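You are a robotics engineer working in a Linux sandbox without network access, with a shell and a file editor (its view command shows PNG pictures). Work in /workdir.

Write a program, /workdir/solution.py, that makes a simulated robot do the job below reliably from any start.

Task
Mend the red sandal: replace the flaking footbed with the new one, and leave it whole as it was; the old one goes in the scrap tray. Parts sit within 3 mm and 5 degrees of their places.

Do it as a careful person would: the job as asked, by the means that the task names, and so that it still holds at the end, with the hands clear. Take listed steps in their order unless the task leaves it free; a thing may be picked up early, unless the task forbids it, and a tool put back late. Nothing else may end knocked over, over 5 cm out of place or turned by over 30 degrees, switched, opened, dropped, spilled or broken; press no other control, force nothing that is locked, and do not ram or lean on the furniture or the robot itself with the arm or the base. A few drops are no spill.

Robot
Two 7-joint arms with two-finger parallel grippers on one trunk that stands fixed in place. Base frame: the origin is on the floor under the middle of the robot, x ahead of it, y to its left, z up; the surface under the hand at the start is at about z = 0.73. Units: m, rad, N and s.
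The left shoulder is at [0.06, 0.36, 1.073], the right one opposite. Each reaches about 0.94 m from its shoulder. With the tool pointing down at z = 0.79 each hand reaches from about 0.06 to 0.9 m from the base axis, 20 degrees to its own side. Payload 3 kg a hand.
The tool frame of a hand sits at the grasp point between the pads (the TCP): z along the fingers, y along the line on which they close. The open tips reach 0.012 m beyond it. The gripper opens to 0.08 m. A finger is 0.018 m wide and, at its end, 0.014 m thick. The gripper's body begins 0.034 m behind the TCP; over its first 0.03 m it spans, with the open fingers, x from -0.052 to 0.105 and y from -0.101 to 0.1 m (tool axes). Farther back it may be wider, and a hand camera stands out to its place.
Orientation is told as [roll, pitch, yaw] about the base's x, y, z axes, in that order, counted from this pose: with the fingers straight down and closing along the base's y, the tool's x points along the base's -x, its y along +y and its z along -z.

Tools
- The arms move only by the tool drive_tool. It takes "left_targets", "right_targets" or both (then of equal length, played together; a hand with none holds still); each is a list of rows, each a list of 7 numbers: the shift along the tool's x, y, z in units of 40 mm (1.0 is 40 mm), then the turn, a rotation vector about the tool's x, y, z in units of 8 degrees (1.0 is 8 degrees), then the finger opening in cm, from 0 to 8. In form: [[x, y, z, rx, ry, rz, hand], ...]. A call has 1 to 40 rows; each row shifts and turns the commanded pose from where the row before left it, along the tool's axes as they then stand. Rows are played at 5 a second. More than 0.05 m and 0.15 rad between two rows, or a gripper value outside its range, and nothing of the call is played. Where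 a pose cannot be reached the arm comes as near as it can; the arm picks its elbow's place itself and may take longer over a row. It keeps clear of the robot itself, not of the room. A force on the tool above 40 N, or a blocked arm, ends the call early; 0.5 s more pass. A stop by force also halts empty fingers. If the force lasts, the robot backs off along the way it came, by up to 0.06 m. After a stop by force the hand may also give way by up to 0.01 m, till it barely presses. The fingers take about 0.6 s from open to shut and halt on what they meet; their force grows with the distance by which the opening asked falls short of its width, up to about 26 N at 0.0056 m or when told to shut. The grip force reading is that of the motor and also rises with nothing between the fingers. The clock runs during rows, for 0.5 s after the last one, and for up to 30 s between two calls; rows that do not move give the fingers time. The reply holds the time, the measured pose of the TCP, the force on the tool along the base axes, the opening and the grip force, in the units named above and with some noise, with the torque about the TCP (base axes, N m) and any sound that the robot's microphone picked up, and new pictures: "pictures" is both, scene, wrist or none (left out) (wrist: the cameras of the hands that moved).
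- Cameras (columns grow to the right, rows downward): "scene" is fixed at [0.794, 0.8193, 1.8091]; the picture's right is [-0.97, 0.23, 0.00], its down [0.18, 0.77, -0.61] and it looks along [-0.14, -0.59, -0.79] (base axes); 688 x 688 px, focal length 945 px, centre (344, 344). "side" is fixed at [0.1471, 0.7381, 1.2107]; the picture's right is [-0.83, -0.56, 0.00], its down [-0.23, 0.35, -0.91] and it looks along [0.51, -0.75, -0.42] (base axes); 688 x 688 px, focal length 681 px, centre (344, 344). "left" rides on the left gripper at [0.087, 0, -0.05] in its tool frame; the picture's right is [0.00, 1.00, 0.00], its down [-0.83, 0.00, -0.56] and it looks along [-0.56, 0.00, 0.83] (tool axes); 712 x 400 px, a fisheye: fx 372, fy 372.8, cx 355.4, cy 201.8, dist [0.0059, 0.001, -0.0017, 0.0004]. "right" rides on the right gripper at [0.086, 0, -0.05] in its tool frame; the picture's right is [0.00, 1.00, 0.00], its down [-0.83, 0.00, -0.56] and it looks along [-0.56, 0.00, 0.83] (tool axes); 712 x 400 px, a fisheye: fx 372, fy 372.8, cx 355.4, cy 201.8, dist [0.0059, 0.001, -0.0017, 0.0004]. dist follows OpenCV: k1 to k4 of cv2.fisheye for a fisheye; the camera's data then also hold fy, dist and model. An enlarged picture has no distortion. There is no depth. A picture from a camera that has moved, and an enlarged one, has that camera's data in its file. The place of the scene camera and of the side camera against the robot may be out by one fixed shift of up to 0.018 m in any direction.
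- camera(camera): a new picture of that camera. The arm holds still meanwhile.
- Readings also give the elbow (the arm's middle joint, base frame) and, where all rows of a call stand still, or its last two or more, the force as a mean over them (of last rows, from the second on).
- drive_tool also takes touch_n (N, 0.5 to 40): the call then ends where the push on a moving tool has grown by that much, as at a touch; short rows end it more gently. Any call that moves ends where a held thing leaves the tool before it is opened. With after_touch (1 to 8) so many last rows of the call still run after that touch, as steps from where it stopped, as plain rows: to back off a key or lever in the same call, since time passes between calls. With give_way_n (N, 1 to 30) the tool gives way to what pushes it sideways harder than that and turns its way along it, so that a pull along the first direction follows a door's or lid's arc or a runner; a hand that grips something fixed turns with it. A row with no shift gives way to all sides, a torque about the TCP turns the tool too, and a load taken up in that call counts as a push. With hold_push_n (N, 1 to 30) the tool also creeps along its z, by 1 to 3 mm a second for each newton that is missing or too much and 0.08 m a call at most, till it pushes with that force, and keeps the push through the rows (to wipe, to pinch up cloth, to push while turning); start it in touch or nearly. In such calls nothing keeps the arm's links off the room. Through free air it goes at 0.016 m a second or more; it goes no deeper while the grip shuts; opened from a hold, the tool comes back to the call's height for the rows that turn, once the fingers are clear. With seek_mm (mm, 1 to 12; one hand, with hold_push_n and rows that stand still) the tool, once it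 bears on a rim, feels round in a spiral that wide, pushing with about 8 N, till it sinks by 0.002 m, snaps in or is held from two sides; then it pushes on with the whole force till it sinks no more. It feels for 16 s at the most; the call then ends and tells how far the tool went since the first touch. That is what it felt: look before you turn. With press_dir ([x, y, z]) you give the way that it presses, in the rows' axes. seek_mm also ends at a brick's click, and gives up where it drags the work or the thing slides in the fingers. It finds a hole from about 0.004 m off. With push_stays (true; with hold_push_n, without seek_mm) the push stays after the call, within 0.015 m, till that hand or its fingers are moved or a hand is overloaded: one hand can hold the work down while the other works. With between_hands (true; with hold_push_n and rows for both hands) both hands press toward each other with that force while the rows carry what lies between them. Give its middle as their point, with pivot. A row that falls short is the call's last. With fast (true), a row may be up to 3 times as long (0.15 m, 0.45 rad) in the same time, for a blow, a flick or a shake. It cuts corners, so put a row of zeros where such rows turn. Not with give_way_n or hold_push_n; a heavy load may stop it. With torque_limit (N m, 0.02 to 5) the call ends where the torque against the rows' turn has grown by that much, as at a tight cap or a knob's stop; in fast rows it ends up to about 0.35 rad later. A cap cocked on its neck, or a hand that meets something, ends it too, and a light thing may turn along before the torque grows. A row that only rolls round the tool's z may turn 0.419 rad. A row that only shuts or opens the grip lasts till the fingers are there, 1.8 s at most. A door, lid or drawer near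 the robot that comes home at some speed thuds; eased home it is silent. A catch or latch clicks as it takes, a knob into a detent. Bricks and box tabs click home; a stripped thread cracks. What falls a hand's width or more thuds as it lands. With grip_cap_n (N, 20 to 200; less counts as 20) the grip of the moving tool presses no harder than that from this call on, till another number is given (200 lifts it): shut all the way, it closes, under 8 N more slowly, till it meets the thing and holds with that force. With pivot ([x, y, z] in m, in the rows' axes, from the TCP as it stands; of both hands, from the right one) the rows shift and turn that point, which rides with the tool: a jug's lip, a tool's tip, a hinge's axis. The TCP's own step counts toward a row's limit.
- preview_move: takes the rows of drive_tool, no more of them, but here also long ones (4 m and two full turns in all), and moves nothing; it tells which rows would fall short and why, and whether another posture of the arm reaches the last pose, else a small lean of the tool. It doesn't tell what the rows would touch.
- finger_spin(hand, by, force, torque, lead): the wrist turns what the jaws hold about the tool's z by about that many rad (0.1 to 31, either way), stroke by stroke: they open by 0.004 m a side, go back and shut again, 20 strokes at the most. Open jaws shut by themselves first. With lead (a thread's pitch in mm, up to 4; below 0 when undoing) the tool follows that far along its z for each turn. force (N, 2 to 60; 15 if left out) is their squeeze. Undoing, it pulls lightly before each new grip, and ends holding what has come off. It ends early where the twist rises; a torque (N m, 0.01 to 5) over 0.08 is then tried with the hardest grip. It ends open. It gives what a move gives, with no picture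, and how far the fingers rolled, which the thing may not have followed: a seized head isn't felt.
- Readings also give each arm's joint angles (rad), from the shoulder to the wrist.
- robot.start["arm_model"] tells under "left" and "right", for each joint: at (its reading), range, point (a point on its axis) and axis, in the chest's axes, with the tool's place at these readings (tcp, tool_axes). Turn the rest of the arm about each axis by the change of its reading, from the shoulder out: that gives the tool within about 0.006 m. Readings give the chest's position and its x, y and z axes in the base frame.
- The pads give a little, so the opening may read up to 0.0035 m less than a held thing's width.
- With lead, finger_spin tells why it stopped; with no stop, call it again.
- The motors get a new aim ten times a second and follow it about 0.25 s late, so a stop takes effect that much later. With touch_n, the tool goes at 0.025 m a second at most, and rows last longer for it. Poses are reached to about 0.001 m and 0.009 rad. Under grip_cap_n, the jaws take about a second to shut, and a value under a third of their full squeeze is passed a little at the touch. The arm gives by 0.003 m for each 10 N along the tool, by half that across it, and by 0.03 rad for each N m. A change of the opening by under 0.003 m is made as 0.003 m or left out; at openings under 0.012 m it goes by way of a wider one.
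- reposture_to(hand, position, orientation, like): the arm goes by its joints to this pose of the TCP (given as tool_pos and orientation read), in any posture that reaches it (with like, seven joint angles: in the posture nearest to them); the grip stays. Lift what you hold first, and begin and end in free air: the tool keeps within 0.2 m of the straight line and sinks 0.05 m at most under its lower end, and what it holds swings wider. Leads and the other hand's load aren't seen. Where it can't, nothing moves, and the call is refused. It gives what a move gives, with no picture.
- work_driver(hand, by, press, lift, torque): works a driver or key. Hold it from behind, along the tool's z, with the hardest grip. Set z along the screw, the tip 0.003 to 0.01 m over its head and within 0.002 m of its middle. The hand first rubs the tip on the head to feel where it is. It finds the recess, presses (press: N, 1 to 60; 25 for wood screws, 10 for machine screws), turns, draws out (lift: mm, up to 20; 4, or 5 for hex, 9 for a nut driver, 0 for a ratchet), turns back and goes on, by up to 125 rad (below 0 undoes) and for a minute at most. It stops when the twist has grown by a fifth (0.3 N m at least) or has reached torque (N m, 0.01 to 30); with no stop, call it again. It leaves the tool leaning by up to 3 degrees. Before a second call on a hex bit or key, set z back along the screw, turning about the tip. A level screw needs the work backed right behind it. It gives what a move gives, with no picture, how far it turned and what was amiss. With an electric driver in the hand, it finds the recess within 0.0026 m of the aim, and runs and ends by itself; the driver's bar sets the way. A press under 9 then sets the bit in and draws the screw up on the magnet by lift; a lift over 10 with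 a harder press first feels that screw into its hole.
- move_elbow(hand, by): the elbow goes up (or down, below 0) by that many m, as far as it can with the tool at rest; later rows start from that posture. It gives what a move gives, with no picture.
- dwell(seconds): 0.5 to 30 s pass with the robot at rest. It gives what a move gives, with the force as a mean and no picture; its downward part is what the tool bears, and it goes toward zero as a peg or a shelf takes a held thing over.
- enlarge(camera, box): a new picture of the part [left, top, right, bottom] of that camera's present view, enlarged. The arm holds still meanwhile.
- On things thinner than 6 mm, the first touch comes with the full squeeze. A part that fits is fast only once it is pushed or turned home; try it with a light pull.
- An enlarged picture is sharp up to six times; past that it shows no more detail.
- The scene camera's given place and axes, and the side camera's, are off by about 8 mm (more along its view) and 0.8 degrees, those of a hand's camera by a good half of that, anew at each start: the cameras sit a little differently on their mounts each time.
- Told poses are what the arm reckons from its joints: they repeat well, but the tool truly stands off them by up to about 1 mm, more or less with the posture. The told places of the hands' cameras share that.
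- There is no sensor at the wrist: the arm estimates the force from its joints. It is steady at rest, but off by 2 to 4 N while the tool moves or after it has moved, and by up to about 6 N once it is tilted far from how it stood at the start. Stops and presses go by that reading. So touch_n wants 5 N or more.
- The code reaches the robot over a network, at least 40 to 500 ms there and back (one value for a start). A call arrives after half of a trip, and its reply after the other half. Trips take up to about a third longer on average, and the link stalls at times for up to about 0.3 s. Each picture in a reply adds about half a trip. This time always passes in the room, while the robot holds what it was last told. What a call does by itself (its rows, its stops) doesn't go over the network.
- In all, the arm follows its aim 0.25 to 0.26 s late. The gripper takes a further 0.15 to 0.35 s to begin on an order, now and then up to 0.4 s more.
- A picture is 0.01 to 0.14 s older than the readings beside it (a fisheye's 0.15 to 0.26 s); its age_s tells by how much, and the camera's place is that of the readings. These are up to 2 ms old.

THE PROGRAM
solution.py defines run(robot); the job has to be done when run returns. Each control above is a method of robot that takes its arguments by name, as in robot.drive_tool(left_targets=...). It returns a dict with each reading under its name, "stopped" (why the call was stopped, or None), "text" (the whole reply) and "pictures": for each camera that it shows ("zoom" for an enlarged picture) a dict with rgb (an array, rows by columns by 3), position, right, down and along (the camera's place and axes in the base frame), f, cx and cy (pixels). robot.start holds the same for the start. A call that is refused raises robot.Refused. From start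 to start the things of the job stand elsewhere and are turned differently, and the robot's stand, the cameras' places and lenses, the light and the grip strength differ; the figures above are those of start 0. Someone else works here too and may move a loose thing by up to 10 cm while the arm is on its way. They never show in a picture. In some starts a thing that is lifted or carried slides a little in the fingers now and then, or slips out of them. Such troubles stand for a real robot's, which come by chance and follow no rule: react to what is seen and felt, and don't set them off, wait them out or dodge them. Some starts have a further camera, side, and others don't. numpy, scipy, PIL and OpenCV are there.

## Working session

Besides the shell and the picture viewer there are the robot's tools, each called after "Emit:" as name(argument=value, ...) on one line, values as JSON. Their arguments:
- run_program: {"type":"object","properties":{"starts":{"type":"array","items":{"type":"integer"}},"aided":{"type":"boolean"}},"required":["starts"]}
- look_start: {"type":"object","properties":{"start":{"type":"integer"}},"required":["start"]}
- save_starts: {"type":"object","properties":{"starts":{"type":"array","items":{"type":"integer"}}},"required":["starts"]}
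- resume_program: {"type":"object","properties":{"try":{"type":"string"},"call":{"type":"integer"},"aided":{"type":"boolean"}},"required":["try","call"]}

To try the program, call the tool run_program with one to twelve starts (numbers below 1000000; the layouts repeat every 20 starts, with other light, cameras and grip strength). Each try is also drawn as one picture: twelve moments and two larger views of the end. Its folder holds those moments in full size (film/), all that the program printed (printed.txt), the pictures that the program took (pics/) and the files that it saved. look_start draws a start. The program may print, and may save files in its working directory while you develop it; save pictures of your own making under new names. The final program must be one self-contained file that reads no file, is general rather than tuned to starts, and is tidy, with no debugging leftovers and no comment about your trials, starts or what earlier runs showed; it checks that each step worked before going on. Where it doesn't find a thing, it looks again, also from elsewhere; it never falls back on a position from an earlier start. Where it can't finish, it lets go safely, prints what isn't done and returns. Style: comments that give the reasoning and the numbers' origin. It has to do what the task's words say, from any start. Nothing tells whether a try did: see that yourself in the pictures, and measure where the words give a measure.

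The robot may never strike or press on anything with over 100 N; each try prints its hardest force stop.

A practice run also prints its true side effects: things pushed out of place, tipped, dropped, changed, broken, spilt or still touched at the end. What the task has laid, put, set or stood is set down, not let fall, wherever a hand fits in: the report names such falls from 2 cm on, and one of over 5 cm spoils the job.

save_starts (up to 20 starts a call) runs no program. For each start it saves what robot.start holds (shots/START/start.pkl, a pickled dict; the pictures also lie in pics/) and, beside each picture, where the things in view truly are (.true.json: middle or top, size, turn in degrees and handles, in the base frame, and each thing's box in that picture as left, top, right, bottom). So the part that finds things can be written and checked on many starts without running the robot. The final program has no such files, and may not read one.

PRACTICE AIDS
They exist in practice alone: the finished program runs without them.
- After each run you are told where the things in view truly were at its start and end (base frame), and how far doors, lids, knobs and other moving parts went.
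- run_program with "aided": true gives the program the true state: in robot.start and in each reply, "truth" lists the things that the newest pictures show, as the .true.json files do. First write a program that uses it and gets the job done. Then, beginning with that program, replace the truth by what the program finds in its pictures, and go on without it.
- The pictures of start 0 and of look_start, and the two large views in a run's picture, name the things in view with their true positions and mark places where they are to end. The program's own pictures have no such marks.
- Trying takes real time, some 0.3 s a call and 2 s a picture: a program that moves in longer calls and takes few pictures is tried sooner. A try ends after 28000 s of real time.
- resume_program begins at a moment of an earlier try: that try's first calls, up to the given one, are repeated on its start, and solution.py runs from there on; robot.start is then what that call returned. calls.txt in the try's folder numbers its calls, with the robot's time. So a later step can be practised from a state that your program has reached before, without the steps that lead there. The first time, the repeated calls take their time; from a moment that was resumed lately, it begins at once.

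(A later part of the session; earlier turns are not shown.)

```bash
cd /workdir; cat src/a_geom* src/b_parts*
```

```text
import cv2
import numpy as np
from scipy.ndimage import gaussian_filter1d
from scipy.spatial import Delaunay, cKDTree
from scipy.spatial.transform import Rotation

MM = 1e-3
DEG = np.pi / 180
UP = np.array([0.0, 0.0, 1.0])
TABLE_HEIGHT = 0.73


# ---------------------------------------------------------------------------------------------
# Poses: 4 x 4 matrices, metres
# ---------------------------------------------------------------------------------------------

def shift(x=0.0, y=0.0, z=0.0):
    T = np.eye(4)
    T[:3, 3] = x, y, z
    return T


def turn(x=0.0, y=0.0, z=0.0):
    """Turn by a rotation vector."""
    T = np.eye(4)
    T[:3, :3] = Rotation.from_rotvec([x, y, z]).as_matrix()
    return T


def step(d):
    """Three shifts and a rotation vector as a pose."""
    return shift(*d[:3]) @ turn(*d[3:6])


def inv(T):
    return np.linalg.inv(T)


def apply(T, points):
    return np.asarray(points) @ T[:3, :3].T + T[:3, 3]


def unit(v):
    return v / np.maximum(np.linalg.norm(v, axis=-1, keepdims=True), 1e-12)


def wrap(angle, middle=0.0):
    return (angle - middle + np.pi) % (2 * np.pi) - np.pi + middle


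def heading(T):
    return np.arctan2(T[1, 0], T[0, 0])


def lean(T):
    """Angle between a pose's z axis and the vertical."""
    return np.arccos(np.clip(T[2, 2], -1, 1))


def distance(A, B):
    return np.linalg.norm(A[:3, 3] - B[:3, 3])


def angle(A, B):
    return Rotation.from_matrix(A[:3, :3].T @ B[:3, :3]).magnitude()


# ---------------------------------------------------------------------------------------------
# Meshes. A solid is (vertices in mm, triangles, a colour for each triangle).
# ---------------------------------------------------------------------------------------------

# Paints. BLANK faces take up room and hide things, but their edges are not looked for.
ANY, RED, CREAM, BROWN, BLUE, BRASS, GREY, DARK, WHITE, TABLE, BLANK = range(11)


def loft(rings, colours, closed=False, ends=None):
    """Skin over cross-sections (sections x points x 3). The colours broadcast over
    (section, point); ends that do not join up are capped with fans."""
    rings = np.asarray(rings, float)
    n, m = rings.shape[:2]
    i, j = np.meshgrid(np.arange(n if closed else n - 1), np.arange(m), indexing='ij')
    a, b = i * m + j, i * m + (j + 1) % m
    c, d = (i + 1) % n * m + (j + 1) % m, (i + 1) % n * m + j
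    faces = np.concatenate([np.stack([a, b, c], -1), np.stack([a, c, d], -1)]).reshape(-1, 3)
    colours = np.broadcast_to(colours, i.shape)
    paint = np.tile(colours.ravel(), 2)
    vertices = rings.reshape(-1, 3)
    if not closed:
        k, last = np.arange(m), (n - 1) * m
        vertices = np.vstack([vertices, rings[0].mean(0), rings[-1].mean(0)])
        faces = np.vstack([faces, np.c_[(k + 1) % m, k, np.full(m, n * m)],
                           np.c_[last + k, last + (k + 1) % m, np.full(m, n * m + 1)]])
        paint = np.r_[paint, np.repeat(ends or colours[[0, -1], 0], m)]
    return vertices, faces, paint


def circle(x, y, radius, n=20):
    a = np.arange(n) * 2 * np.pi / n
    return np.c_[x + radius * np.cos(a), y + radius * np.sin(a)]


def level(outline, z):
    return np.c_[outline, np.full(len(outline), z)]


def lathe(profile, colour, x=0.0, y=0.0, n=24):
    """Round solid from (radius, height) pairs."""
    return loft([level(circle(x, y, r, n), z) for r, z in profile], colour)


def block(x, y, z, colour):
    outline = [(x[0], y[0]), (x[1], y[0]), (x[1], y[1]), (x[0], y[1])]
    return loft([level(outline, z[0]), level(outline, z[1])], colour)


def plate(outline, holes, z, top, side):
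    """Flat solid with holes between two heights; all outlines run anticlockwise."""
    loops = [np.asarray(outline, float)] + [hole[::-1] for hole in holes]
    points = np.vstack(loops)
    n = len(points)
    triangles = Delaunay(points).simplices
    contours = [loop.astype(np.float32) for loop in loops]
    inside = [sum(cv2.pointPolygonTest(c, tuple(middle), False) > 0 for c in contours) == 1
              for middle in points[triangles].mean(1)]
    triangles = triangles[inside]
    first = np.cumsum([0] + [len(loop) for loop in loops])
    a = np.arange(n)
    b = np.concatenate([np.roll(a[lo:hi], -1) for lo, hi in zip(first, first[1:])])
    faces = np.vstack([triangles + n, triangles[:, ::-1], np.c_[a, b, b + n], np.c_[a, b + n, a + n]])
    paint = np.r_[np.full(2 * len(triangles), top), np.full(2 * n, side)]
    return np.vstack([level(points, z[0]), level(points, z[1])]), faces, paint


def moved(solid, x=0.0, y=0.0, z=0.0):
    return (solid[0] + [x, y, z],) + solid[1:]


def mirrored(solid):
    return (solid[0] * [1, -1, 1],) + solid[1:]


class Mesh:
    """Solids joined into one rigid shape, with points along its edges (for fitting it to
    pictures) and over its skin (for the search by colour and for clearance)."""

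    def __init__(self, solids, spacing, creases=False):
        self.solids = solids
        vertices, faces, count = [], [], 0
        for v, f, _ in solids:
            outward = np.linalg.det(v[f]).sum() > 0
            vertices.append(v * MM)
            faces.append((f if outward else f[:, ::-1]) + count)
            count += len(v)
        self.vertices, self.faces = np.vstack(vertices), np.vstack(faces)
        self.paint = np.concatenate([solid[2] for solid in solids])
        corners = self.vertices[self.faces]
        cross = np.cross(corners[:, 1] - corners[:, 0], corners[:, 2] - corners[:, 0])
        self.normals, self.middles = unit(cross), corners.mean(1)
        self.centre = (self.vertices.min(0) + self.vertices.max(0)) / 2
        self.radius = np.linalg.norm(self.vertices - self.centre, axis=1).max()
        self._sample_edges(spacing * MM, creases)
        self._sample_skin(corners, np.linalg.norm(cross, axis=1))
        points = np.vstack([self.vertices, self.points, self.skin])
        self.cloud = points[np.unique(np.round(points / (3 * MM)), axis=0, return_index=True)[1]]

    def _sample_edges(self, spacing, creases):
        ends = np.sort(self.faces[:, [[0, 1], [1, 2], [2, 0]]].reshape(-1, 2), axis=1)
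        order = np.lexsort(ends.T)
        twin = np.flatnonzero((ends[order[1:]] == ends[order[:-1]]).all(1))
        ends, sides = ends[order[twin]], np.c_[order[twin], order[twin + 1]] // 3
        bend = (self.normals[sides[:, 0]] * self.normals[sides[:, 1]]).sum(1)
        painted = (self.paint[sides[:, 0]] != self.paint[sides[:, 1]]) | (creases & (bend < np.cos(35 * DEG)))
        keep = (painted | (bend < np.cos(2 * DEG))) & (self.paint[sides] != BLANK).all(1)
        ends, sides, painted = ends[keep], sides[keep], painted[keep]
        along = self.vertices[ends[:, 1]] - self.vertices[ends[:, 0]]
        length = np.linalg.norm(along, axis=1)
        count = np.ceil(length / spacing + 1e-9).astype(int)
        edge = np.repeat(np.arange(len(ends)), count)
        part = np.concatenate([(np.arange(k) + 0.5) / k for k in count])
        self.points = self.vertices[ends[edge, 0]] + part[:, None] * along[edge]
        self.tangents, self.sides = unit(along)[edge], sides[edge]
        self.lengths, self.painted = (length / count)[edge], painted[edge]

    def _sample_skin(self, corners, areas, n=1500):
        random = np.random.default_rng(0)
        self.skin_faces = random.choice(len(areas), n, p=areas / areas.sum())
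        self.skin = np.einsum('nk,nkj->nj', random.dirichlet([1, 1, 1], n), corners[self.skin_faces])


def hidden(points, triangles):
    """Which points, in a camera's frame, lie more than 0.7 mm behind one of the triangles."""
    a, b, c = triangles[:, 0], triangles[:, 1], triangles[:, 2]
    normal = np.cross(b - a, c - a)
    offset = (normal * a).sum(1)
    facing = offset < 0
    a, b, c, normal, offset = (v[facing] for v in (a, b, c, normal, offset))
    rays = unit(points)
    within = np.ones((len(points), len(a)), bool)
    for p, q in ((a, b), (b, c), (c, a)):
        within &= rays @ np.cross(p, q).T <= 0
    i, j = np.nonzero(within)
    depth = offset[j] / np.minimum((rays[i] * normal[j]).sum(1), -1e-20)
    covered = np.zeros(len(points), bool)
    covered[i[depth < np.linalg.norm(points[i], axis=1) - 0.7 * MM]] = True
    return covered
# ---------------------------------------------------------------------------------------------
# The things of the job. All sizes are in mm and were measured in the hand cameras' pictures.
# Each thing's origin is the middle of its underside; x points to the toe.
# ---------------------------------------------------------------------------------------------

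POSTS = [(-60, 49), (55, 58), (-60, -49), (55, -58)]
SOLE_TOP, FOOTBED_TOP, TAB_TOP = 19, 24, 27
OUTLINE = np.array([pair.split(',') for pair in """
    122.5,7.1 120.9,12.4 117.3,18.2 111.3,24.6 103.2,31.6 96,36.5 88.3,40.6 80.5,43.1
    72.5,44.4 68.8,46.6 67.1,49.2 65.7,51.7 65.2,59.8 63.9,63.4 61.7,65.6 59.4,67.4 54.4,68.5
    49.3,66.8 45.9,63.5 44.5,59.6 44.3,52.4 43.6,49.3 42,46.3 39.2,44.1 1.3,30.7 -16.7,25.7
    -26.2,23.8 -36.9,24.1 -42.4,25.3 -46.1,27.1 -48.1,30.1 -49.5,33.2 -49.4,49.5 -50.9,54.3
    -53.7,57.2 -57.1,59.1 -60.4,59.4 -64.2,58.7 -67.1,56.5 -69.5,53.6 -70.4,49.9 -70.8,41.4
    -72.4,38.5 -74.7,35.7 -79.5,34.1 -92.2,34.3 -99,33 -106.3,29.8 -112.9,24.3 -117.2,18.8
    -120.2,12.8 -122.3,4.9 -122.5,-2.4 -121.6,-8.5 -119.5,-14.5 -116.5,-19.9 -112.1,-25.2
    -106.1,-30 -98.8,-33.1 -91.6,-34.3 -79.5,-34.1 -75.2,-35.6 -73,-37.9 -71,-40.9 -70.4,-50
    -69.6,-53.6 -66.7,-56.9 -63.8,-58.8 -60.8,-59.4 -57.8,-59.2 -54.9,-58 -52.5,-56.3
    -50.9,-54 -49.6,-50.9 -49.5,-39.5 -48.2,-35.3 -46.1,-32.9 -43.3,-30.8 -40,-30.3
    -36.4,-30.1 -25,-31.9 38.2,-45.6 41.1,-47.4 43.3,-50.5 44.3,-53.5 44.6,-60.2 46.5,-64.5
    50.4,-67.4 55.3,-68.6 60.6,-66.9 62.7,-64.9 64.5,-62.6 65.5,-59 65.5,-48.7 67.8,-43.8
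    71.4,-41.3 80.5,-38.3 87.7,-34.8 94.8,-30.1 102.9,-23.1 110.6,-15.3 117.7,-6.3 121.4,0.8
    """.split()], float)


def subdivided(outline, longest):
    return np.vstack([np.linspace(a, b, int(np.linalg.norm(b - a) // longest) + 1, endpoint=False)
                      for a, b in zip(outline, np.roll(outline, -1, axis=0))])


def post_solid(x=0.0, y=0.0):
    return lathe([(2.8, 0), (2.8, 12), (1.5, 15)], BRASS, x, y, n=12)


def sole_solids():
    """The footbed's outline with a scalloped waist, on a thin dark outsole, with four posts."""
    x, y = subdivided(OUTLINE, 6).T
    waist = np.where((x > -45) & (x < 40), 20.8 + (x + 10) ** 2 / 75, np.inf)
    outline = np.c_[x, np.clip(y, -waist, waist)]
    return ([plate(outline, [], (4, SOLE_TOP), BROWN, RED), block((-105, 90), (-19, 19), (0, 4), BLANK)]
            + [moved(post_solid(*post), z=SOLE_TOP) for post in POSTS])


def footbed_solids(paint):
    holes = [circle(x, y, 3.5, 12) for x, y in POSTS] + [circle(-90, 0, 8.9)]
    vertices, faces, paints = plate(subdivided(OUTLINE, 9), holes, (0.2, 4.9), paint, ANY)
    toe = (vertices[faces, 0].mean(1) > 66) & (paints == paint)
    return [(vertices, faces, np.where(toe, RED, paints))]


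def tab_solids(x, y, root, back, front):
    """A strap's two flat tabs, each with a hole for a post at (x, +-y)."""
    a = np.linspace(0.15, np.pi - 0.15, 11)
    end = np.c_[x + 10.5 * np.cos(a), y + 10.5 * np.sin(a)]
    outline = subdivided(np.vstack([[(back, root), (front, root)], end]), 8)
    tab = plate(outline, [circle(x, y, 3.55, 12)], (0, 3), RED, RED)
    return [tab, mirrored(tab)]


def toe_strap_solids():
    """An arch that widens towards its top, with a pale stripe down the middle."""
    u = np.linspace(0, np.pi, 29)
    u -= 0.175 * np.sin(4 * u)
    y, z = 45 * np.sign(np.cos(u)) * abs(np.cos(u)) ** 0.66, 40.7 * abs(np.sin(u)) ** 0.85
    along = unit(np.gradient(np.c_[y, z], axis=0))
    inner = np.c_[y - 2.2 * along[:, 1], np.maximum(z + 2.2 * along[:, 0], 0)]
    half = 14.6 + 4.4 * z / 40.7
    rings = [np.c_[k * half, y, z] for k in (-1, -0.34, 0.34, 1)] + [np.c_[k * half, inner] for k in (1, -1)]
    return [loft(np.stack(rings, 1), [RED, WHITE, RED, RED, DARK, RED])] + tab_solids(0, 58, 44, -14.8, 14.8)


def band_solid(path, z, closed=False):
    """Upright leather, 1.9 mm thick and lined inside, along an anticlockwise path."""
    along = unit(np.roll(path, -1, axis=0) - np.roll(path, 1, axis=0) if closed else np.gradient(path, axis=0))
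    inner = path - 1.9 * along[:, ::-1] * [1, -1]
    rings = [level(path, z[0]), level(path, z[1]), level(inner, z[1]), level(inner, z[0])]
    return loft(np.stack(rings, 1), [RED, RED, DARK, RED], closed)


def ankle_strap_solids():
    """A heel cup, two uprights and an oval ring with a buckle."""
    ring = band_solid(circle(0, 0, 1, 36) * [41.2, 31.2] + [1, 0], (52, 64), closed=True)
    heel = circle(0, 0, 1, 36)[9:28] * [37.6, 33.1] + [-3.9, 0]
    cup = band_solid(np.vstack([[(32, 30.9), (2, 33)], heel, [(2, -33), (32, -30.9)]]), (0, 23.7))
    upright = loft([level([(x, y), (x + 14, y), (x + 14, y - 1.9), (x, y - 1.9)], z)
                    for x, y, z in [(-3.4, 32.9, 23.7), (-5.4, 32, 52)]], [RED, RED, DARK, RED], ends=(BLANK, BLANK))
    buckle = block((7, 26), (-36, -30), (49, 65), BLANK)
    return [ring, cup, upright, mirrored(upright), buckle] + tab_solids(18, 49, 31, 2.6, 33.1)


def tray_solids():
    """A shallow pan with a rolled rim. Its foot is rounded and in shadow, so it shows no edge."""
    def rim(inset, z):
        corner = circle(135, 78.5, 14 - inset, 16)[:5]
        return level(np.vstack([corner, corner[::-1] * [-1, 1], -corner, corner[::-1] * [1, -1]]), z)
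    rings = [rim(9, 0), rim(1.5, 25), rim(0, 27), rim(1.5, 29), rim(4, 29), rim(11, 4)]
    return [loft(rings, [[BLANK]] + [[GREY]] * 4, ends=(GREY, GREY))]


def finger_solids():
    """One finger in the tool frame, its pad's face at y = 0: a dark pad on a white shank."""
    corner = circle(4, 6.6, 4.8, 16)[:5]
    half = np.vstack([[(8.8, -6.2)], corner])
    profile = np.vstack([half, half[::-1] * [-1, 1]])
    n = len(profile)
    tip = loft([np.insert(profile, 1, y, axis=1) for y in (0, 9.3, 14.1)],
               [[DARK] * n, [WHITE] * (n - 1) + [BLANK]], ends=(DARK, WHITE))
    shank = loft([level([(-9, a), (9, a), (9, b), (-9, b)], z) for a, b, z in [(8.3, 16, -6.3), (20, 36, -34)]], BLANK)
    return [tip, shank]


CAP_PROFILE = [(0.3, 8), (2.9, 8), (2.9, 0), (6.8, 0), (6.8, 8), (6.6, 10.1), (3.6, 11.7), (0.5, 12.1)]
PAD_PROFILE = [(8, 0), (8, 5), (17.7, 5), (17.9, 13.6), (10, 14.6), (1, 15)]

FINGER = Mesh(finger_solids(), 1.0)
POST = Mesh([post_solid()], 0.7)
```

```bash
cd /workdir; cat src/c_view*
```

```text
# ---------------------------------------------------------------------------------------------
# Pictures
# ---------------------------------------------------------------------------------------------

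# A hand's camera in the tool frame as described (x right, y down, z along the view).
MOUNT = shift(0.0865, 0, -0.05) @ turn(z=90 * DEG) @ turn(x=-34.24 * DEG)
# How much white counts for a paint at an edge: gloss bleaches leather and brass, and the old
# footbed has white flakes.
BLEACHED = {RED: 0.5, BRASS: 0.3, BROWN: 1.0}


def ramp(value, low, high):
    return np.clip((value - low) / (high - low), 0, 1)


def pick_up(image, uv, outside=None):
    """Values of an image at a 2-D array of pixel places."""
    uv = uv.astype(np.float32)
    border = cv2.BORDER_REPLICATE if outside is None else cv2.BORDER_CONSTANT
    return cv2.remap(image, uv[..., 0], uv[..., 1], cv2.INTER_LINEAR, borderMode=border,
                     borderValue=outside or 0)


class Camera:
    """What is learnt about one camera: how it really sits on its mount, and its colour cast."""

    def __init__(self):
        self.mount = MOUNT
        self.tint = None

    def learn_tint(self, views):
        """Most of the table's middle is bare, so the table's hue is the commonest one there."""
        middle = np.mgrid[0.42:0.74:0.003, -0.45:0.45:0.003, TABLE_HEIGHT:1].transpose(1, 2, 3, 0)[:, :, 0]
        hues = np.vstack([pick_up(view.hues()[..., :2], view.project(middle))[view.shows(view.project(middle))]
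                          for view in views])
        count, a, b = np.histogram2d(*hues.T, 70, [[-0.7, 0.1], [-0.6, 0.2]])
        i, j = np.unravel_index(cv2.GaussianBlur(count, (0, 0), 2).argmax(), count.shape)
        self.tint = np.float32([a[i:i + 2].mean(), b[j:j + 2].mean()])


class View:
    """One picture of a hand's camera, with the place and the opening of that hand.

    The camera is placed from the tool's reading, since moves are made in that frame and the
    picture's own place stands off it by a millimetre or two; its axes are told more finely."""

    def __init__(self, picture, camera, tool_place, gap):
        self.lens, self.camera, self.gap = picture, camera, gap
        self.rgb = picture['rgb'].astype(np.float32)
        axes = np.c_[picture['right'], picture['down'], picture['along']] @ MOUNT[:3, :3].T
        self.tool = shift(*tool_place) @ turn(*Rotation.from_matrix(axes).as_rotvec())
        self._colours = None

    @property
    def pose(self):
        return self.tool @ self.camera.mount

    def pixels(self, points):
        """Pixel places of points in the camera's frame."""
        lens = self.lens
        x, y, z = points[..., 0], points[..., 1], points[..., 2]
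        if lens.get('model') == 'fisheye':
            radius = np.maximum(np.hypot(x, y), 1e-9)
            theta = np.arctan2(radius, z)
            scale = theta * np.polyval(list(lens['dist'])[::-1] + [1], theta ** 2) / radius
        else:
            scale = 1 / np.maximum(z, 1e-6)
        return np.stack([lens['cx'] + lens['f'] * x * scale,
                         lens['cy'] + lens.get('fy', lens['f']) * y * scale], -1)

    def project(self, points):
        return self.pixels(apply(inv(self.pose), points))

    def shows(self, uv, margin=3):
        size = np.array(self.rgb.shape[1::-1])
        return ((uv > margin) & (uv < size - 1 - margin)).all(-1)

    def unblocked(self):
        """An image that is 0 where the hand's own fingers are in the way and 1 elsewhere."""
        mask = np.ones(self.rgb.shape[:2], np.float32)
        for T in fingers(self.gap):
            for vertices, _, _ in FINGER.solids:
                uv = self.project(apply(self.tool @ T, vertices * MM))
                cv2.fillConvexPoly(mask, cv2.convexHull(uv.clip(-5000, 5000).astype(np.int32)), 0)
        return cv2.erode(mask, np.ones((7, 7)))

    def hues(self):
        """Redness and blueness as log ratios to green, and the logs of the brightest and dimmest channel."""
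        log = np.log(cv2.GaussianBlur(self.rgb, (0, 0), 0.8) + 8)
        return np.dstack([log[..., 0] - log[..., 1], log[..., 2] - log[..., 1], log.max(-1), log.min(-1)])

    def colour(self, paint):
        """How well each pixel suits a paint, from 0 to 1; ANY is whatever is not table.
        Hues are counted from the table's, which takes out the light and the camera's cast."""
        if self._colours is None:
            a, b, light, dim = self.hues().transpose(2, 0, 1)
            a, b = a - self.camera.tint[0], b - self.camera.tint[1]
            burnt = ramp(dim, np.log(215), np.log(245))
            thing = np.maximum.reduce([ramp(a, 0.10, 0.20), ramp(b, 0.20, 0.35), ramp(-b, 0.25, 0.45), burnt])
            pale = thing * ramp(a, 0.75, 0.5) * ramp(a, -0.15, 0) * ramp(b, -0.55, -0.35)
            white = pale * ramp(light, np.log(110), np.log(170))
            self._colours = {
                ANY: thing,
                TABLE: (1 - thing) * ramp(light, np.log(45), np.log(60)),
                RED: ramp(a, 0.35, 0.7) * ramp(b, -0.25, -0.05),
                CREAM: white,
                BROWN: ramp(a, 0.15, 0.3) * ramp(a, 1.0, 0.7) * ramp(b, 0.05, -0.1),
                BLUE: ramp(b, 0.25, 0.45) * ramp(a, 0.1, -0.1),
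                BRASS: ramp(-b, 0.3, 0.6) * ramp(a, 1.2, 0.9),
                GREY: pale * ramp(b, -0.02, 0.08),
                DARK: ramp(light, np.log(150), np.log(100)),
                WHITE: ramp(light, np.log(70), np.log(120)) * ramp(a, 0.75, 0.5)}
        return self._colours[paint].astype(np.float32)


# ---------------------------------------------------------------------------------------------
# Fitting a mesh to the edges in pictures
# ---------------------------------------------------------------------------------------------

class Probes:
    """Short lines across the visible outlines and paint borders of a mesh in one view,
    and the picture's edges along each of them: their offsets (m) and strengths (0 to 1)."""

    def __init__(self, view, mesh, seen, covers, most=600):
        """seen is the mesh's pose in the camera's frame; covers are triangles in front of it."""
        eye = inv(seen)[:3, 3]
        front = ((eye - mesh.middles) * mesh.normals).sum(1)[mesh.sides] > 0
        index = np.flatnonzero((front[:, 0] != front[:, 1]) | (front[:, 0] & mesh.painted))
        index = index[view.shows(view.pixels(apply(seen, mesh.points[index])))]
        index = index[::len(index) // (2 * most) + 1]
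        own = apply(seen, mesh.vertices)[mesh.faces]
        index = index[~hidden(apply(seen, mesh.points[index]), np.concatenate([own, covers]))]
        face = np.where(front[index, 0], mesh.sides[index, 0], mesh.sides[index, 1])
        self.view, self.index, self.points = view, index, mesh.points[index]
        self.paint, self.outline = mesh.paint[face], ~front[index].all(1)
        self.uv = view.pixels(apply(seen, self.points))
        along = view.pixels(apply(seen, self.points + 0.1 * MM * mesh.tangents[index])) - self.uv
        self.along = unit(along)
        self.metres = np.linalg.norm(self.points - eye, axis=1) / view.lens['f']
        self.weight = mesh.lengths[index] * np.minimum(np.linalg.norm(along, axis=1) * self.metres / (0.1 * MM), 1)
        across = self.along[:, ::-1] * [1, -1]
        inward = view.pixels(apply(seen, self.points + 0.02 * (mesh.middles[face] - self.points))) - self.uv
        self.across = across * np.where((across * inward).sum(1) > 0, -1, 1)[:, None]

    def offsets(self, seen):
        """How far another pose moves each point across its line."""
        return ((self.view.pixels(apply(seen, self.points)) - self.uv) * self.across).sum(1) * self.metres

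    def read(self, reach, keep=8):
        """An edge is strong if it has contrast (4 grey levels a pixel is half strength, several
        times the grain) and if the paint that belongs there lies just inside it but not outside."""
        if len(self.uv) == 0:
            return np.zeros((0, keep)), np.zeros((0, keep))
        half = int(np.clip(reach / np.median(self.metres), 5, 70)) + 3
        line = self.uv[:, None] + np.arange(-half, half + 1)[:, None] * self.across[:, None]
        profile = sum(pick_up(self.view.rgb, line + k * self.along[:, None]) for k in (-1.5, 0, 1.5)) / 3
        slope = np.linalg.norm(gaussian_filter1d(profile, 0.9, axis=1, order=1, mode='nearest'), axis=2)
        before, here, after = slope[:, :-2], slope[:, 1:-1], slope[:, 2:]
        place = np.arange(1 - half, half) + 0.5 * (before - after) / np.minimum(before - 2 * here + after, -1e-6)
        suits = np.zeros_like(here)
        for paint in np.unique(self.paint):
            rows = self.paint == paint
            painted = np.maximum(pick_up(self.view.colour(paint), line[rows]),
                                 BLEACHED.get(paint, 0) * pick_up(self.view.colour(CREAM), line[rows]))
            inside, outside = (np.roll(painted, k, axis=1)[:, 1:-1] for k in (2, -2))
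            suits[rows] = (0.3 + 0.7 * inside) * (1 - 0.6 * outside * self.outline[rows, None])
        strength = (here > before) * (here >= after) * here ** 2 / (here ** 2 + 16) * suits
        best = np.argsort(-strength, axis=1)[:, :keep]
        return (np.take_along_axis(place, best, 1) * self.metres[:, None], np.take_along_axis(strength, best, 1))


def align(sightings, spread, rounds=3, guesses=1500):
    """Find the parameters that lay meshes on their edges in pictures.

    A sighting is (view, mesh, seen, covers), where seen(parameters) is the mesh's pose in the
    camera's frame. spread is how far each parameter may be from zero (one standard deviation).
    Returns the parameters and the support: the share of the outline that lies on an edge."""
    spread = np.asarray(spread, float)
    n = len(spread)
    x, support = np.zeros(n), 0.0
    random = np.random.default_rng(0)
    for count in range(rounds):
        probes = [Probes(view, mesh, seen(x * spread), covers) for view, mesh, seen, covers in sightings]
        if sum(len(p.uv) for p in probes) < 12:
            return x * spread, 0.0
        slopes = np.vstack([np.stack([p.offsets(s[2]((x + 0.01 * e) * spread)) / 0.01 for e in np.eye(n)], 1)
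                            for p, s in zip(probes, sightings)])
        swing = np.sqrt((slopes ** 2).sum(1).mean()) * 0.35 ** count
        places, strengths = map(np.vstack, zip(*[p.read(2.5 * swing + MM) for p in probes]))
        weight = np.concatenate([p.weight for p in probes])
        # Edges are good to 0.7 pixel, the meshes to 0.25 mm.
        blur = np.hypot(0.7 * np.concatenate([p.metres for p in probes]), 0.25 * MM)

        def matches(d, width, rows=slice(None)):
            miss = places[rows, :, None] - (slopes[rows] @ d.T)[:, None]
            return strengths[rows, :, None] * np.exp(-0.5 * (miss / width[rows, None, None]) ** 2)

        # Random tries first, so that a stitch or a shadow nearby does not catch the outline.
        d, width = np.zeros(n), swing
        few = slice(None, None, len(weight) // 250 + 1)
        for scatter in (1.0, 0.4, 0.15) if count == 0 and guesses else ():
            tries = d + scatter * random.normal(size=(guesses, n)) * (np.arange(guesses) > 0)[:, None]
            width = 0.3 * scatter * swing
            score = weight[few] @ matches(tries, np.hypot(blur, width), few).max(1) / weight[few].sum()
            d = tries[np.argmax(score - 0.002 * (tries ** 2).sum(1))]
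        # Then least squares on soft matches that tighten; 4 mm of outline count as one reading.
        for width in min(width, 0.5 * swing) * np.r_[0.7 ** np.arange(6), 0, 0, 0]:
            wide = np.hypot(blur, width)
            share = matches(d[None], 1.5 * wide)[..., 0]
            total = share.sum(1)
            trust = weight / (4 * MM) * total / (total + 0.2) / wide ** 2
            aim = (share * places).sum(1) / np.maximum(total, 1e-9)
            d = np.linalg.solve((slopes.T * trust) @ slopes + np.eye(n), slopes.T @ (trust * aim) - x)
        x = x + d
        support = weight @ matches(d[None], 1.5 * blur).max(1)[:, 0] / weight.sum()
    return x * spread, support


def fingers(gap):
    """The two fingers' poses in the tool frame."""
    return [shift(y=gap / 2), shift(y=-gap / 2) @ turn(z=np.pi)]


def triangles_in(view, shapes):
    """The triangles of the hand's own fingers and of (mesh, pose) pairs, in the camera's frame."""
    shapes = list(shapes) + [(FINGER, view.tool @ T) for T in fingers(view.gap)]
    return np.concatenate([apply(inv(view.pose) @ T, mesh.vertices)[mesh.faces] for mesh, T in shapes])


def fit(mesh, pose, views, spread, frame=None, others=(), **options):
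    """Correct a pose by the pictures. The spread (three shifts, three turns) counts in the given
    frame, by default in the base's axes about the mesh's origin. Returns the pose and its support."""
    frame = shift(*pose[:3, 3]) if frame is None else frame
    local = inv(frame) @ pose

    def sighting(view):
        into = inv(view.pose) @ frame
        return view, mesh, lambda d: into @ step(d) @ local, triangles_in(view, others)

    d, support = align([sighting(view) for view in views], spread, **options)
    return frame @ step(d) @ local, support


def calibrate(views, mesh=None, pose=None):
    """Find how the cameras sit on their mounts (up to 8 mm and a degree off). The fingers pin
    down the camera's place; a mesh seen from several sides adds its axes, and gets its own pose."""
    cameras = list({id(view.camera): view.camera for view in views}.values())
    rough = [4 * MM] * 3 + [0.5 * DEG] * 3
    fine = [1 * MM] * 3 + [0.5 * DEG] * 3
    spread = (rough if mesh is None else fine) * len(cameras) + [1.5 * MM] * 3 + [0.1 * DEG] * 2 + [1 * DEG]
    sightings = []
    for view in views:
        k = 6 * cameras.index(view.camera)

        def eye(d, k=k, mount=view.camera.mount):
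            # Turning about the tool's point leaves the fingers where they are in the picture.
            return inv(step(d[k:k + 6]) @ mount)

        for T in fingers(view.gap):
            sightings.append((view, FINGER, lambda d, eye=eye, T=T: eye(d) @ T, np.zeros((0, 3, 3))))
        if mesh is not None:
            sightings.append((view, mesh, lambda d, eye=eye, T=inv(view.tool) @ pose: eye(d) @ T @ step(d[-6:]),
                              triangles_in(view, [])))
    d, support = align(sightings, spread, rounds=4)
    for k, camera in enumerate(cameras):
        camera.mount = step(d[6 * k:6 * k + 6]) @ camera.mount
    return (None if mesh is None else pose @ step(d[-6:])), support


def candidates(mesh, views, rest, yaws, places, most):
    """The poses, out of all yaws of a resting pose at all places, whose colours suit the pictures
    best: the skin that faces up shows its paint, no skin shows table, and beside it is table.
    Each view that shows a point votes for or against; one that does not abstains."""
    skin = apply(rest, mesh.skin)
    sky = shift(z=-5)
    paints = mesh.paint[mesh.skin_faces]
    bare = ~hidden(apply(sky, skin), apply(sky @ rest, mesh.vertices)[mesh.faces]) & (paints != BLANK)
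    top, paints = skin[bare][:60], paints[bare][:60]
    gap = np.clip(mesh.radius / 8, 3 * MM, 12 * MM)
    beside = (skin[:300, None, :2] + circle(0, 0, 1.3 * gap, 6)).reshape(-1, 2)
    beside = beside[cKDTree(skin[:, :2]).query(beside)[0] > gap]
    beside = level(beside[::len(beside) // 40 + 1], skin[:, 2].min())
    points = np.vstack([top, skin[:30], beside])
    paints = np.r_[paints, np.full(30 + len(beside), ANY)]
    weights = np.r_[np.full(len(top), 0.6 / len(top)), np.full(30, 0.4 / 30), np.full(len(beside), -0.7 / len(beside))]
    scores = np.zeros((len(yaws), len(places)))
    for view in views:
        into, mask = inv(view.pose), view.unblocked()
        votes = {paint: cv2.GaussianBlur((view.colour(paint) - 0.5) * mask, (0, 0), 1.5) for paint in np.unique(paints)}
        shown = np.flatnonzero(view.shows(view.project(places), margin=-100))
        origins = apply(into, places[shown]).astype(np.float32)
        for i, yaw in enumerate(yaws if len(shown) else ()):
            offsets = (points @ (into @ turn(z=yaw))[:3, :3].T).astype(np.float32)
            uv = view.pixels(offsets[:, None] + origins)
            for paint, image in votes.items():
                scores[i, shown] += weights[paints == paint] @ pick_up(image, uv[paints == paint], outside=0)
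    found = []
    for _ in range(most):
        i, j = np.unravel_index(scores.argmax(), scores.shape)
        found.append((scores[i, j], shift(*places[j]) @ turn(z=yaws[i]) @ rest))
        near = np.linalg.norm(places - places[j], axis=1) < 0.3 * mesh.radius + 5 * MM
        scores[np.ix_(abs(wrap(yaws - yaws[i])) < 25 * DEG, near)] = -np.inf
    return found
```

```bash
cd /workdir; cat src/d_hand* src/e_scene*
```

```text
# ---------------------------------------------------------------------------------------------
# The hands
# ---------------------------------------------------------------------------------------------

DOWN = turn(y=np.pi)
FINGERTIP = 12 * MM


class Setback(Exception):
    """A step did not go as planned."""


def pointing(yaw, tilt=0.0):
    """The tool's axes with the fingers down. At yaw 0 they close along y and the camera is on
    the robot's side; a positive tilt leans the hand over towards its camera."""
    return turn(z=yaw) @ turn(y=-tilt) @ DOWN


def aimed(point, yaw, elevation, reach):
    """The tool pose from which its camera looks down at a point."""
    axes = pointing(yaw, np.arcsin(MOUNT[2, 2]) - elevation)
    return shift(*point) @ axes @ shift(*-apply(MOUNT, [0, 0, reach]))


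def raised(T, height):
    return shift(z=height) @ T


def hand_boxes(opening):
    """The room that a hand takes up, as (low corner, high corner) in the tool frame, from the
    gripper's description and from pictures of it. All but the fingers get 4 mm to spare."""
    g = opening / MM / 2
    finger = np.array([[(-9, g, -6), (9, g + 14, 12)],
                       [(-9, g + 8, -20), (9, g + 26, -6)],
                       [(-10, g + 14, -34), (10, g + 36, -20)]])
    body = [(-20, -101, -110), (20, 101, -34)]
    side_box = [(-52, -16, -82), (-20, 16, -46)]
    camera = [(20, -13, -100), (109, 13, -49)]
    wrist = [(-55, -55, -300), (55, 55, -105)]
    rest = np.array([body, side_box, camera, wrist]) + [[-4], [4]]
    return np.concatenate([finger, np.sort(finger * [1, -1, 1], axis=1), rest]) * MM


def corners(boxes):
    return np.concatenate([boxes[:, np.array(k), [0, 1, 2]] for k in np.ndindex(2, 2, 2)])


def clearance(boxes, pose, points):
    """The least distance between boxes at a pose and a cloud of points."""
    local = apply(inv(pose), points)
    near = ((local > boxes.min((0, 1)) - 0.05) & (local < boxes.max((0, 1)) + 0.05)).all(1)
    local = local[near, None]
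    outside = np.maximum(np.maximum(boxes[:, 0] - local, local - boxes[:, 1]), 0)
    return np.sqrt((outside ** 2).sum(2).min(initial=0.05 ** 2))


class Hand:
    """One arm with its gripper and camera. Both hands share the latest readings."""

    def __init__(self, robot, readings, name):
        self.robot, self.readings, self.name = robot, readings, name
        self.side = 1 if name == 'left' else -1
        self.camera = Camera()
        self.opening = 80 * MM
        # The wrist turns about 155 degrees either way from this yaw.
        self.easy_yaw = -self.side * 60 * DEG
        self.shoulder = np.array([0.06, self.side * 0.36, 1.073])
        # The part in the fingers, and its pose in the tool frame.
        self.load, self.hold = None, None

    @property
    def pose(self):
        axes = Rotation.from_euler('xyz', self.readings[self.name + '_orientation'])
        return shift(*self.readings[self.name + '_tool_pos']) @ turn(*axes.as_rotvec()) @ DOWN

    @property
    def gap(self):
        return self.readings[self.name + '_finger_gap']

    @property
    def bearing(self):
        """The upward force on the tool."""
        return self.readings[self.name + '_ft_force'][2]

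    def heard(self, sound):
        return any(line.startswith('heard') and sound in line for line in self.readings['text'].splitlines())

    def angles(self, T):
        """Roll, pitch and yaw, the yaw counted within the wrist's range."""
        roll, pitch, yaw = Rotation.from_matrix((T @ DOWN)[:3, :3]).as_euler('xyz')
        return np.array([roll, pitch, wrap(yaw, self.easy_yaw)])

    def path(self, A, B, stride=45 * MM):
        """Poses on the straight way from A to B, within a row's limits of each other."""
        a, b = self.angles(A), self.angles(B)
        n = int(max(distance(A, B) / stride, abs(b - a).sum() / 0.14)) + 1
        return [shift(*(A + k * (B - A))[:3, 3]) @ turn(*Rotation.from_euler('xyz', a + k * (b - a)).as_rotvec()) @ DOWN
                for k in np.arange(1, n + 1) / n]

    def rows(self, poses):
        steps = [inv(A) @ B for A, B in zip([self.pose] + poses, poses)]
        return [[*(T[:3, 3] / (40 * MM)).tolist(),
                 *(Rotation.from_matrix(T[:3, :3]).as_rotvec() / (8 * DEG)).tolist(),
                 float(self.opening * 100)] for T in steps]

    def drive(self, poses, **options):
        """Go through the poses and come to rest. Returns whether something stopped the hand."""
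        rows = self.rows(poses + poses[-1:])
        for first in range(0, len(rows), 40):
            self.readings.update(self.robot.drive_tool(**{self.name + '_targets': rows[first:first + 40]}, **options))
            if self.readings['stopped']:
                return True
        return False

    def follow(self, poses):
        """Drive through free air. The arm lands within a few mm, so more than 10 mm is a miss."""
        if self.drive(poses):
            raise Setback(f'the {self.name} hand was stopped ({self.readings["stopped"]})')
        if distance(self.pose, poses[-1]) > 10 * MM or angle(self.pose, poses[-1]) > 4 * DEG:
            raise Setback(f'the {self.name} hand fell short')

    def move(self, *goals, stride=45 * MM):
        """Go straight from goal to goal. The arm lags 0.25 s, so it waits two rows at a corner."""
        poses = []
        for A, B in zip((self.pose,) + goals, goals):
            if distance(A, B) + angle(A, B) > 1e-6:
                poses += poses[-1:] * 2 + self.path(A, B, stride)
        self.follow(poses or [self.pose])

    def settle(self, goal, within):
        """Take out what the joints' friction leaves over from a move; turns count at 80 mm."""
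        for _ in range(3):
            if max(distance(self.pose, goal), 0.08 * angle(self.pose, goal)) > within:
                self.move(goal)

    def creep(self, goal, slow=6 * MM):
        """Go on to a pose unless something is touched; returns whether something was. A stop
        comes 0.25 s late, so the last stretch goes in rows of 1.5 mm."""
        share = 1 - min(slow / max(distance(self.pose, goal), 1e-9), 1)
        near = goal.copy()
        near[:3, 3] = (self.pose + share * (goal - self.pose))[:3, 3]
        return self.drive(self.path(self.pose, near, 4 * MM) + self.path(near, goal, 1.5 * MM), touch_n=7)

    def press(self, force, depth, until=None):
        """Push straight down in steps of 1.2 mm (4 N at the most, as the arm gives) until the
        force has grown by that much or a sound is heard. Returns how far the force has grown."""
        idle = self.bearing
        for _ in range(round(depth / (1.2 * MM))):
            stopped = self.drive([raised(self.pose, -1.2 * MM)])
            if stopped or self.bearing - idle >= force or (until and self.heard(until)):
                break
        return self.bearing - idle

    def set_fingers(self, opening):
        self.opening = opening
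        self.readings.update(self.robot.drive_tool(**{self.name + '_targets': self.rows([self.pose])}))

    def can_reach(self, poses):
        """Whether the arm gets through the poses, in this order, from where it is."""
        if any(abs(self.angles(T)[2] - self.easy_yaw) > 150 * DEG for T in poses):
            return False
        # A row turns the shorter way round, so long turns are cut up to keep the wrist's way.
        stages = [T for A, B in zip([self.pose] + poses, poses) for T in self.path(A, B, 1.0)[::-8][::-1]]
        return 'every row is in reach' in self.robot.preview_move(**{self.name + '_targets': self.rows(stages)})['text']

    def look(self, mesh=None, pose=None):
        """Take a picture, and an enlarged one as well of a small mesh at that pose."""
        picture = self.robot.camera(camera=self.name)['pictures'][self.name]
        views = [View(picture, self.camera, self.pose[:3, 3], self.gap)]
        if mesh is not None and mesh.radius < 30 * MM:
            centre = apply(pose, mesh.centre)
            half = min(picture['f'] * (mesh.radius + 15 * MM) / np.linalg.norm(centre - views[0].pose[:3, 3]), 190)
            u, v = np.clip(views[0].project(centre), half, np.array(picture['rgb'].shape[1::-1]) - half)
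            reply = self.robot.enlarge(camera=self.name, box=[int(u - half), int(v - half), int(u + half), int(v + half)])
            views.append(View(reply['pictures']['zoom'], self.camera, self.pose[:3, 3], self.gap))
        return views
# ---------------------------------------------------------------------------------------------
# What is where
# ---------------------------------------------------------------------------------------------

def grips(contact, yaws, tilts, depths):
    """Tool poses in a part's frame, best first. The pads bear on the contact (mm), and the
    fingertips reach beyond it by one of the depths (mm)."""
    return [shift(*np.array(contact) * MM) @ pointing(yaw * DEG, tilt * DEG) @ shift(z=depth * MM - FINGERTIP)
            for tilt in tilts for depth in depths for yaw in yaws]


class Thing:
    """A shape and its pose. A part has also a seat on the sole, grips, and its width in them."""

    def __init__(self, name, mesh, symmetry=1, seat=None, grips=(), width=0):
        self.name, self.mesh, self.symmetry = name, mesh, symmetry
        self.seat, self.grips, self.width = seat, grips, width * MM
        # 8 mm of room beside each pad cover the errors of sight and of the arm many times.
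        self.opening = min(self.width + 16 * MM, 80 * MM)
        self.pose = None

    @property
    def round(self):
        return self.symmetry > 2


class Scene:
    """The things of the job, which of them sit on the sole, and what else is on the table."""

    def __init__(self):
        def seat(x, y, z, yaw=0):
            return shift(x * MM, y * MM, z * MM) @ turn(z=yaw * DEG)

        all_round = sorted(range(-150, 181, 30), key=abs)
        # The sole is cut away under the footbed's waist, so the fingers can reach below it there.
        waist = grips((-22, -3.5, 2.5), (0, 180), (0, 15), (9, 1.5))
        self.old, self.new = (Thing(name, Mesh(footbed_solids(paint), 2), 1, seat(0, 0, SOLE_TOP), waist, 61)
                              for name, paint in (('the old footbed', BROWN), ('the new footbed', CREAM)))
        self.pad = Thing('the heel pad', Mesh([lathe(PAD_PROFILE, BLUE, n=32)], 1.5, creases=True), 12,
                         seat(-90, 0, SOLE_TOP), grips((0, 0, 9), all_round, (0, 20), (2.5,)), 34)
        self.toe = Thing('the toe strap', Mesh(toe_strap_solids(), 1.5), 2,
                         seat(55, 0, FOOTBED_TOP), grips((0, 0, 39), (90, -90), (0, 20, -20), (10,)), 37.5)
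        self.ankle = Thing('the ankle strap', Mesh(ankle_strap_solids(), 1.5), 1,
                           seat(-78, 0, FOOTBED_TOP), grips((-4, 0, 58), (0, 180), (0, 20, -20), (6,)), 64.5)
        # A cap's first grip leans outwards, since the straps stand 10 to 15 mm from it.
        cap = Mesh([lathe(CAP_PROFILE, BRASS)], 1, creases=True)
        self.caps = [Thing(f'the {"left" if y > 0 else "right"} {"front" if x > 0 else "rear"} cap', cap, 12,
                           seat(x, y, TAB_TOP, -90 * np.sign(y)), grips((0, 0, 6), all_round, (18, 0), (1.5,)), 13)
                     for x, y in POSTS]
        self.sandal = Thing('the sandal', None, grips=[self.toe.seat @ grip for grip in self.toe.grips[:2]], width=37.5)
        self.tray = Thing('the scrap tray', Mesh(tray_solids(), 4), 2)
        self.parts = [self.old, self.new, self.pad, self.toe, self.ankle] + self.caps
        self.seated = [part for part in self.parts if part is not self.new]
        self._assemblies = {}
        self.sandal.mesh = self.assembly()
        self.height = TABLE_HEIGHT
        self.taken, self.fixtures = np.zeros((0, 2)), np.zeros((0, 3))

    def assembly(self, *without):
        """The sole with the parts that sit on it, as one mesh."""
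        parts = tuple(part for part in self.parts if part in self.seated and part not in without)
        if parts not in self._assemblies:
            solids = [moved(solid, *part.seat[:3, 3] / MM) for part in parts for solid in part.mesh.solids]
            self._assemblies[parts] = Mesh(sole_solids() + solids, 2)
        return self._assemblies[parts]

    def put(self, thing, pose):
        """Note where a thing is; the sandal takes its parts along."""
        thing.pose = pose
        if thing is self.sandal:
            for part in self.seated:
                part.pose = pose @ part.seat

    def set_seated(self, part, seated):
        self.seated = [other for other in self.seated if other is not part] + [part] * seated
        self.sandal.mesh = self.assembly()
        self.put(self.sandal, self.sandal.pose)

    def shapes(self, *without):
        """Mesh and pose of everything known, less some things."""
        shapes = [(thing.mesh, thing.pose) for thing in self.parts + [self.tray] if thing not in self.seated + list(without)]
        if self.sandal not in without:
            shapes.append((self.assembly(*without), self.sandal.pose))
        return [(mesh, pose) for mesh, pose in shapes if pose is not None]

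    def cloud(self, without=None):
        """Points on everything that a hand could hit, less one thing."""
        return np.vstack([self.fixtures] + [apply(pose, mesh.cloud) for mesh, pose in self.shapes(without)])

    def room(self, without=None):
        """A function that gives, for points, how far the bare table reaches around each."""
        tree = cKDTree(np.vstack([self.taken, self.cloud(without)[:, :2]]))
        return lambda points: tree.query(points[..., :2], distance_upper_bound=0.1)[0].clip(0, 0.1)

    def map_table(self, views):
        """Mark where no view shows bare table and no known thing lies. Beyond the table's near
        edge that is a wall or the leaflet, whose face rises 2.75 to 1 up to 0.265 m."""
        cell = 5 * MM
        x, y = np.meshgrid(np.arange(0.15, 1.15, cell), np.arange(-0.8, 0.8, cell), indexing='ij')
        cells = np.stack([x, y, np.full_like(x, self.height)], -1)
        self.fixtures = np.zeros((0, 3))
        bare = cKDTree(self.cloud()[:, :2]).query(cells[..., :2], distance_upper_bound=0.1)[0] < 10 * MM
        for view in views:
            bare |= pick_up(view.colour(TABLE) * view.unblocked(), view.project(cells), outside=0) > 0.6
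        # Joints and scuffs in the planks are narrower than 25 mm, and so are green specks elsewhere.
        for operation in (cv2.MORPH_CLOSE, cv2.MORPH_OPEN):
            bare = cv2.morphologyEx(bare.astype(np.uint8), operation, np.ones((5, 5))) > 0
        self.taken = cells[~bare][:, :2]
        edge = np.percentile(x[bare.argmax(0), 0][abs(y[0]) < 0.35], 90)
        tops = np.minimum(3 * (x - np.maximum.accumulate(np.where(bare, x, -1), axis=0)), 0.275)
        rim = ~bare & (x > edge + 0.02) & (cv2.dilate(bare.astype(np.uint8), np.ones((41, 41))) > 0)
        rim[1::2] = rim[:, 1::2] = False
        self.fixtures = np.vstack([(cells + (tops - drop)[..., None] * UP)[rim & (tops > drop)]
                                   for drop in np.arange(0, 0.275, 0.035)])
```

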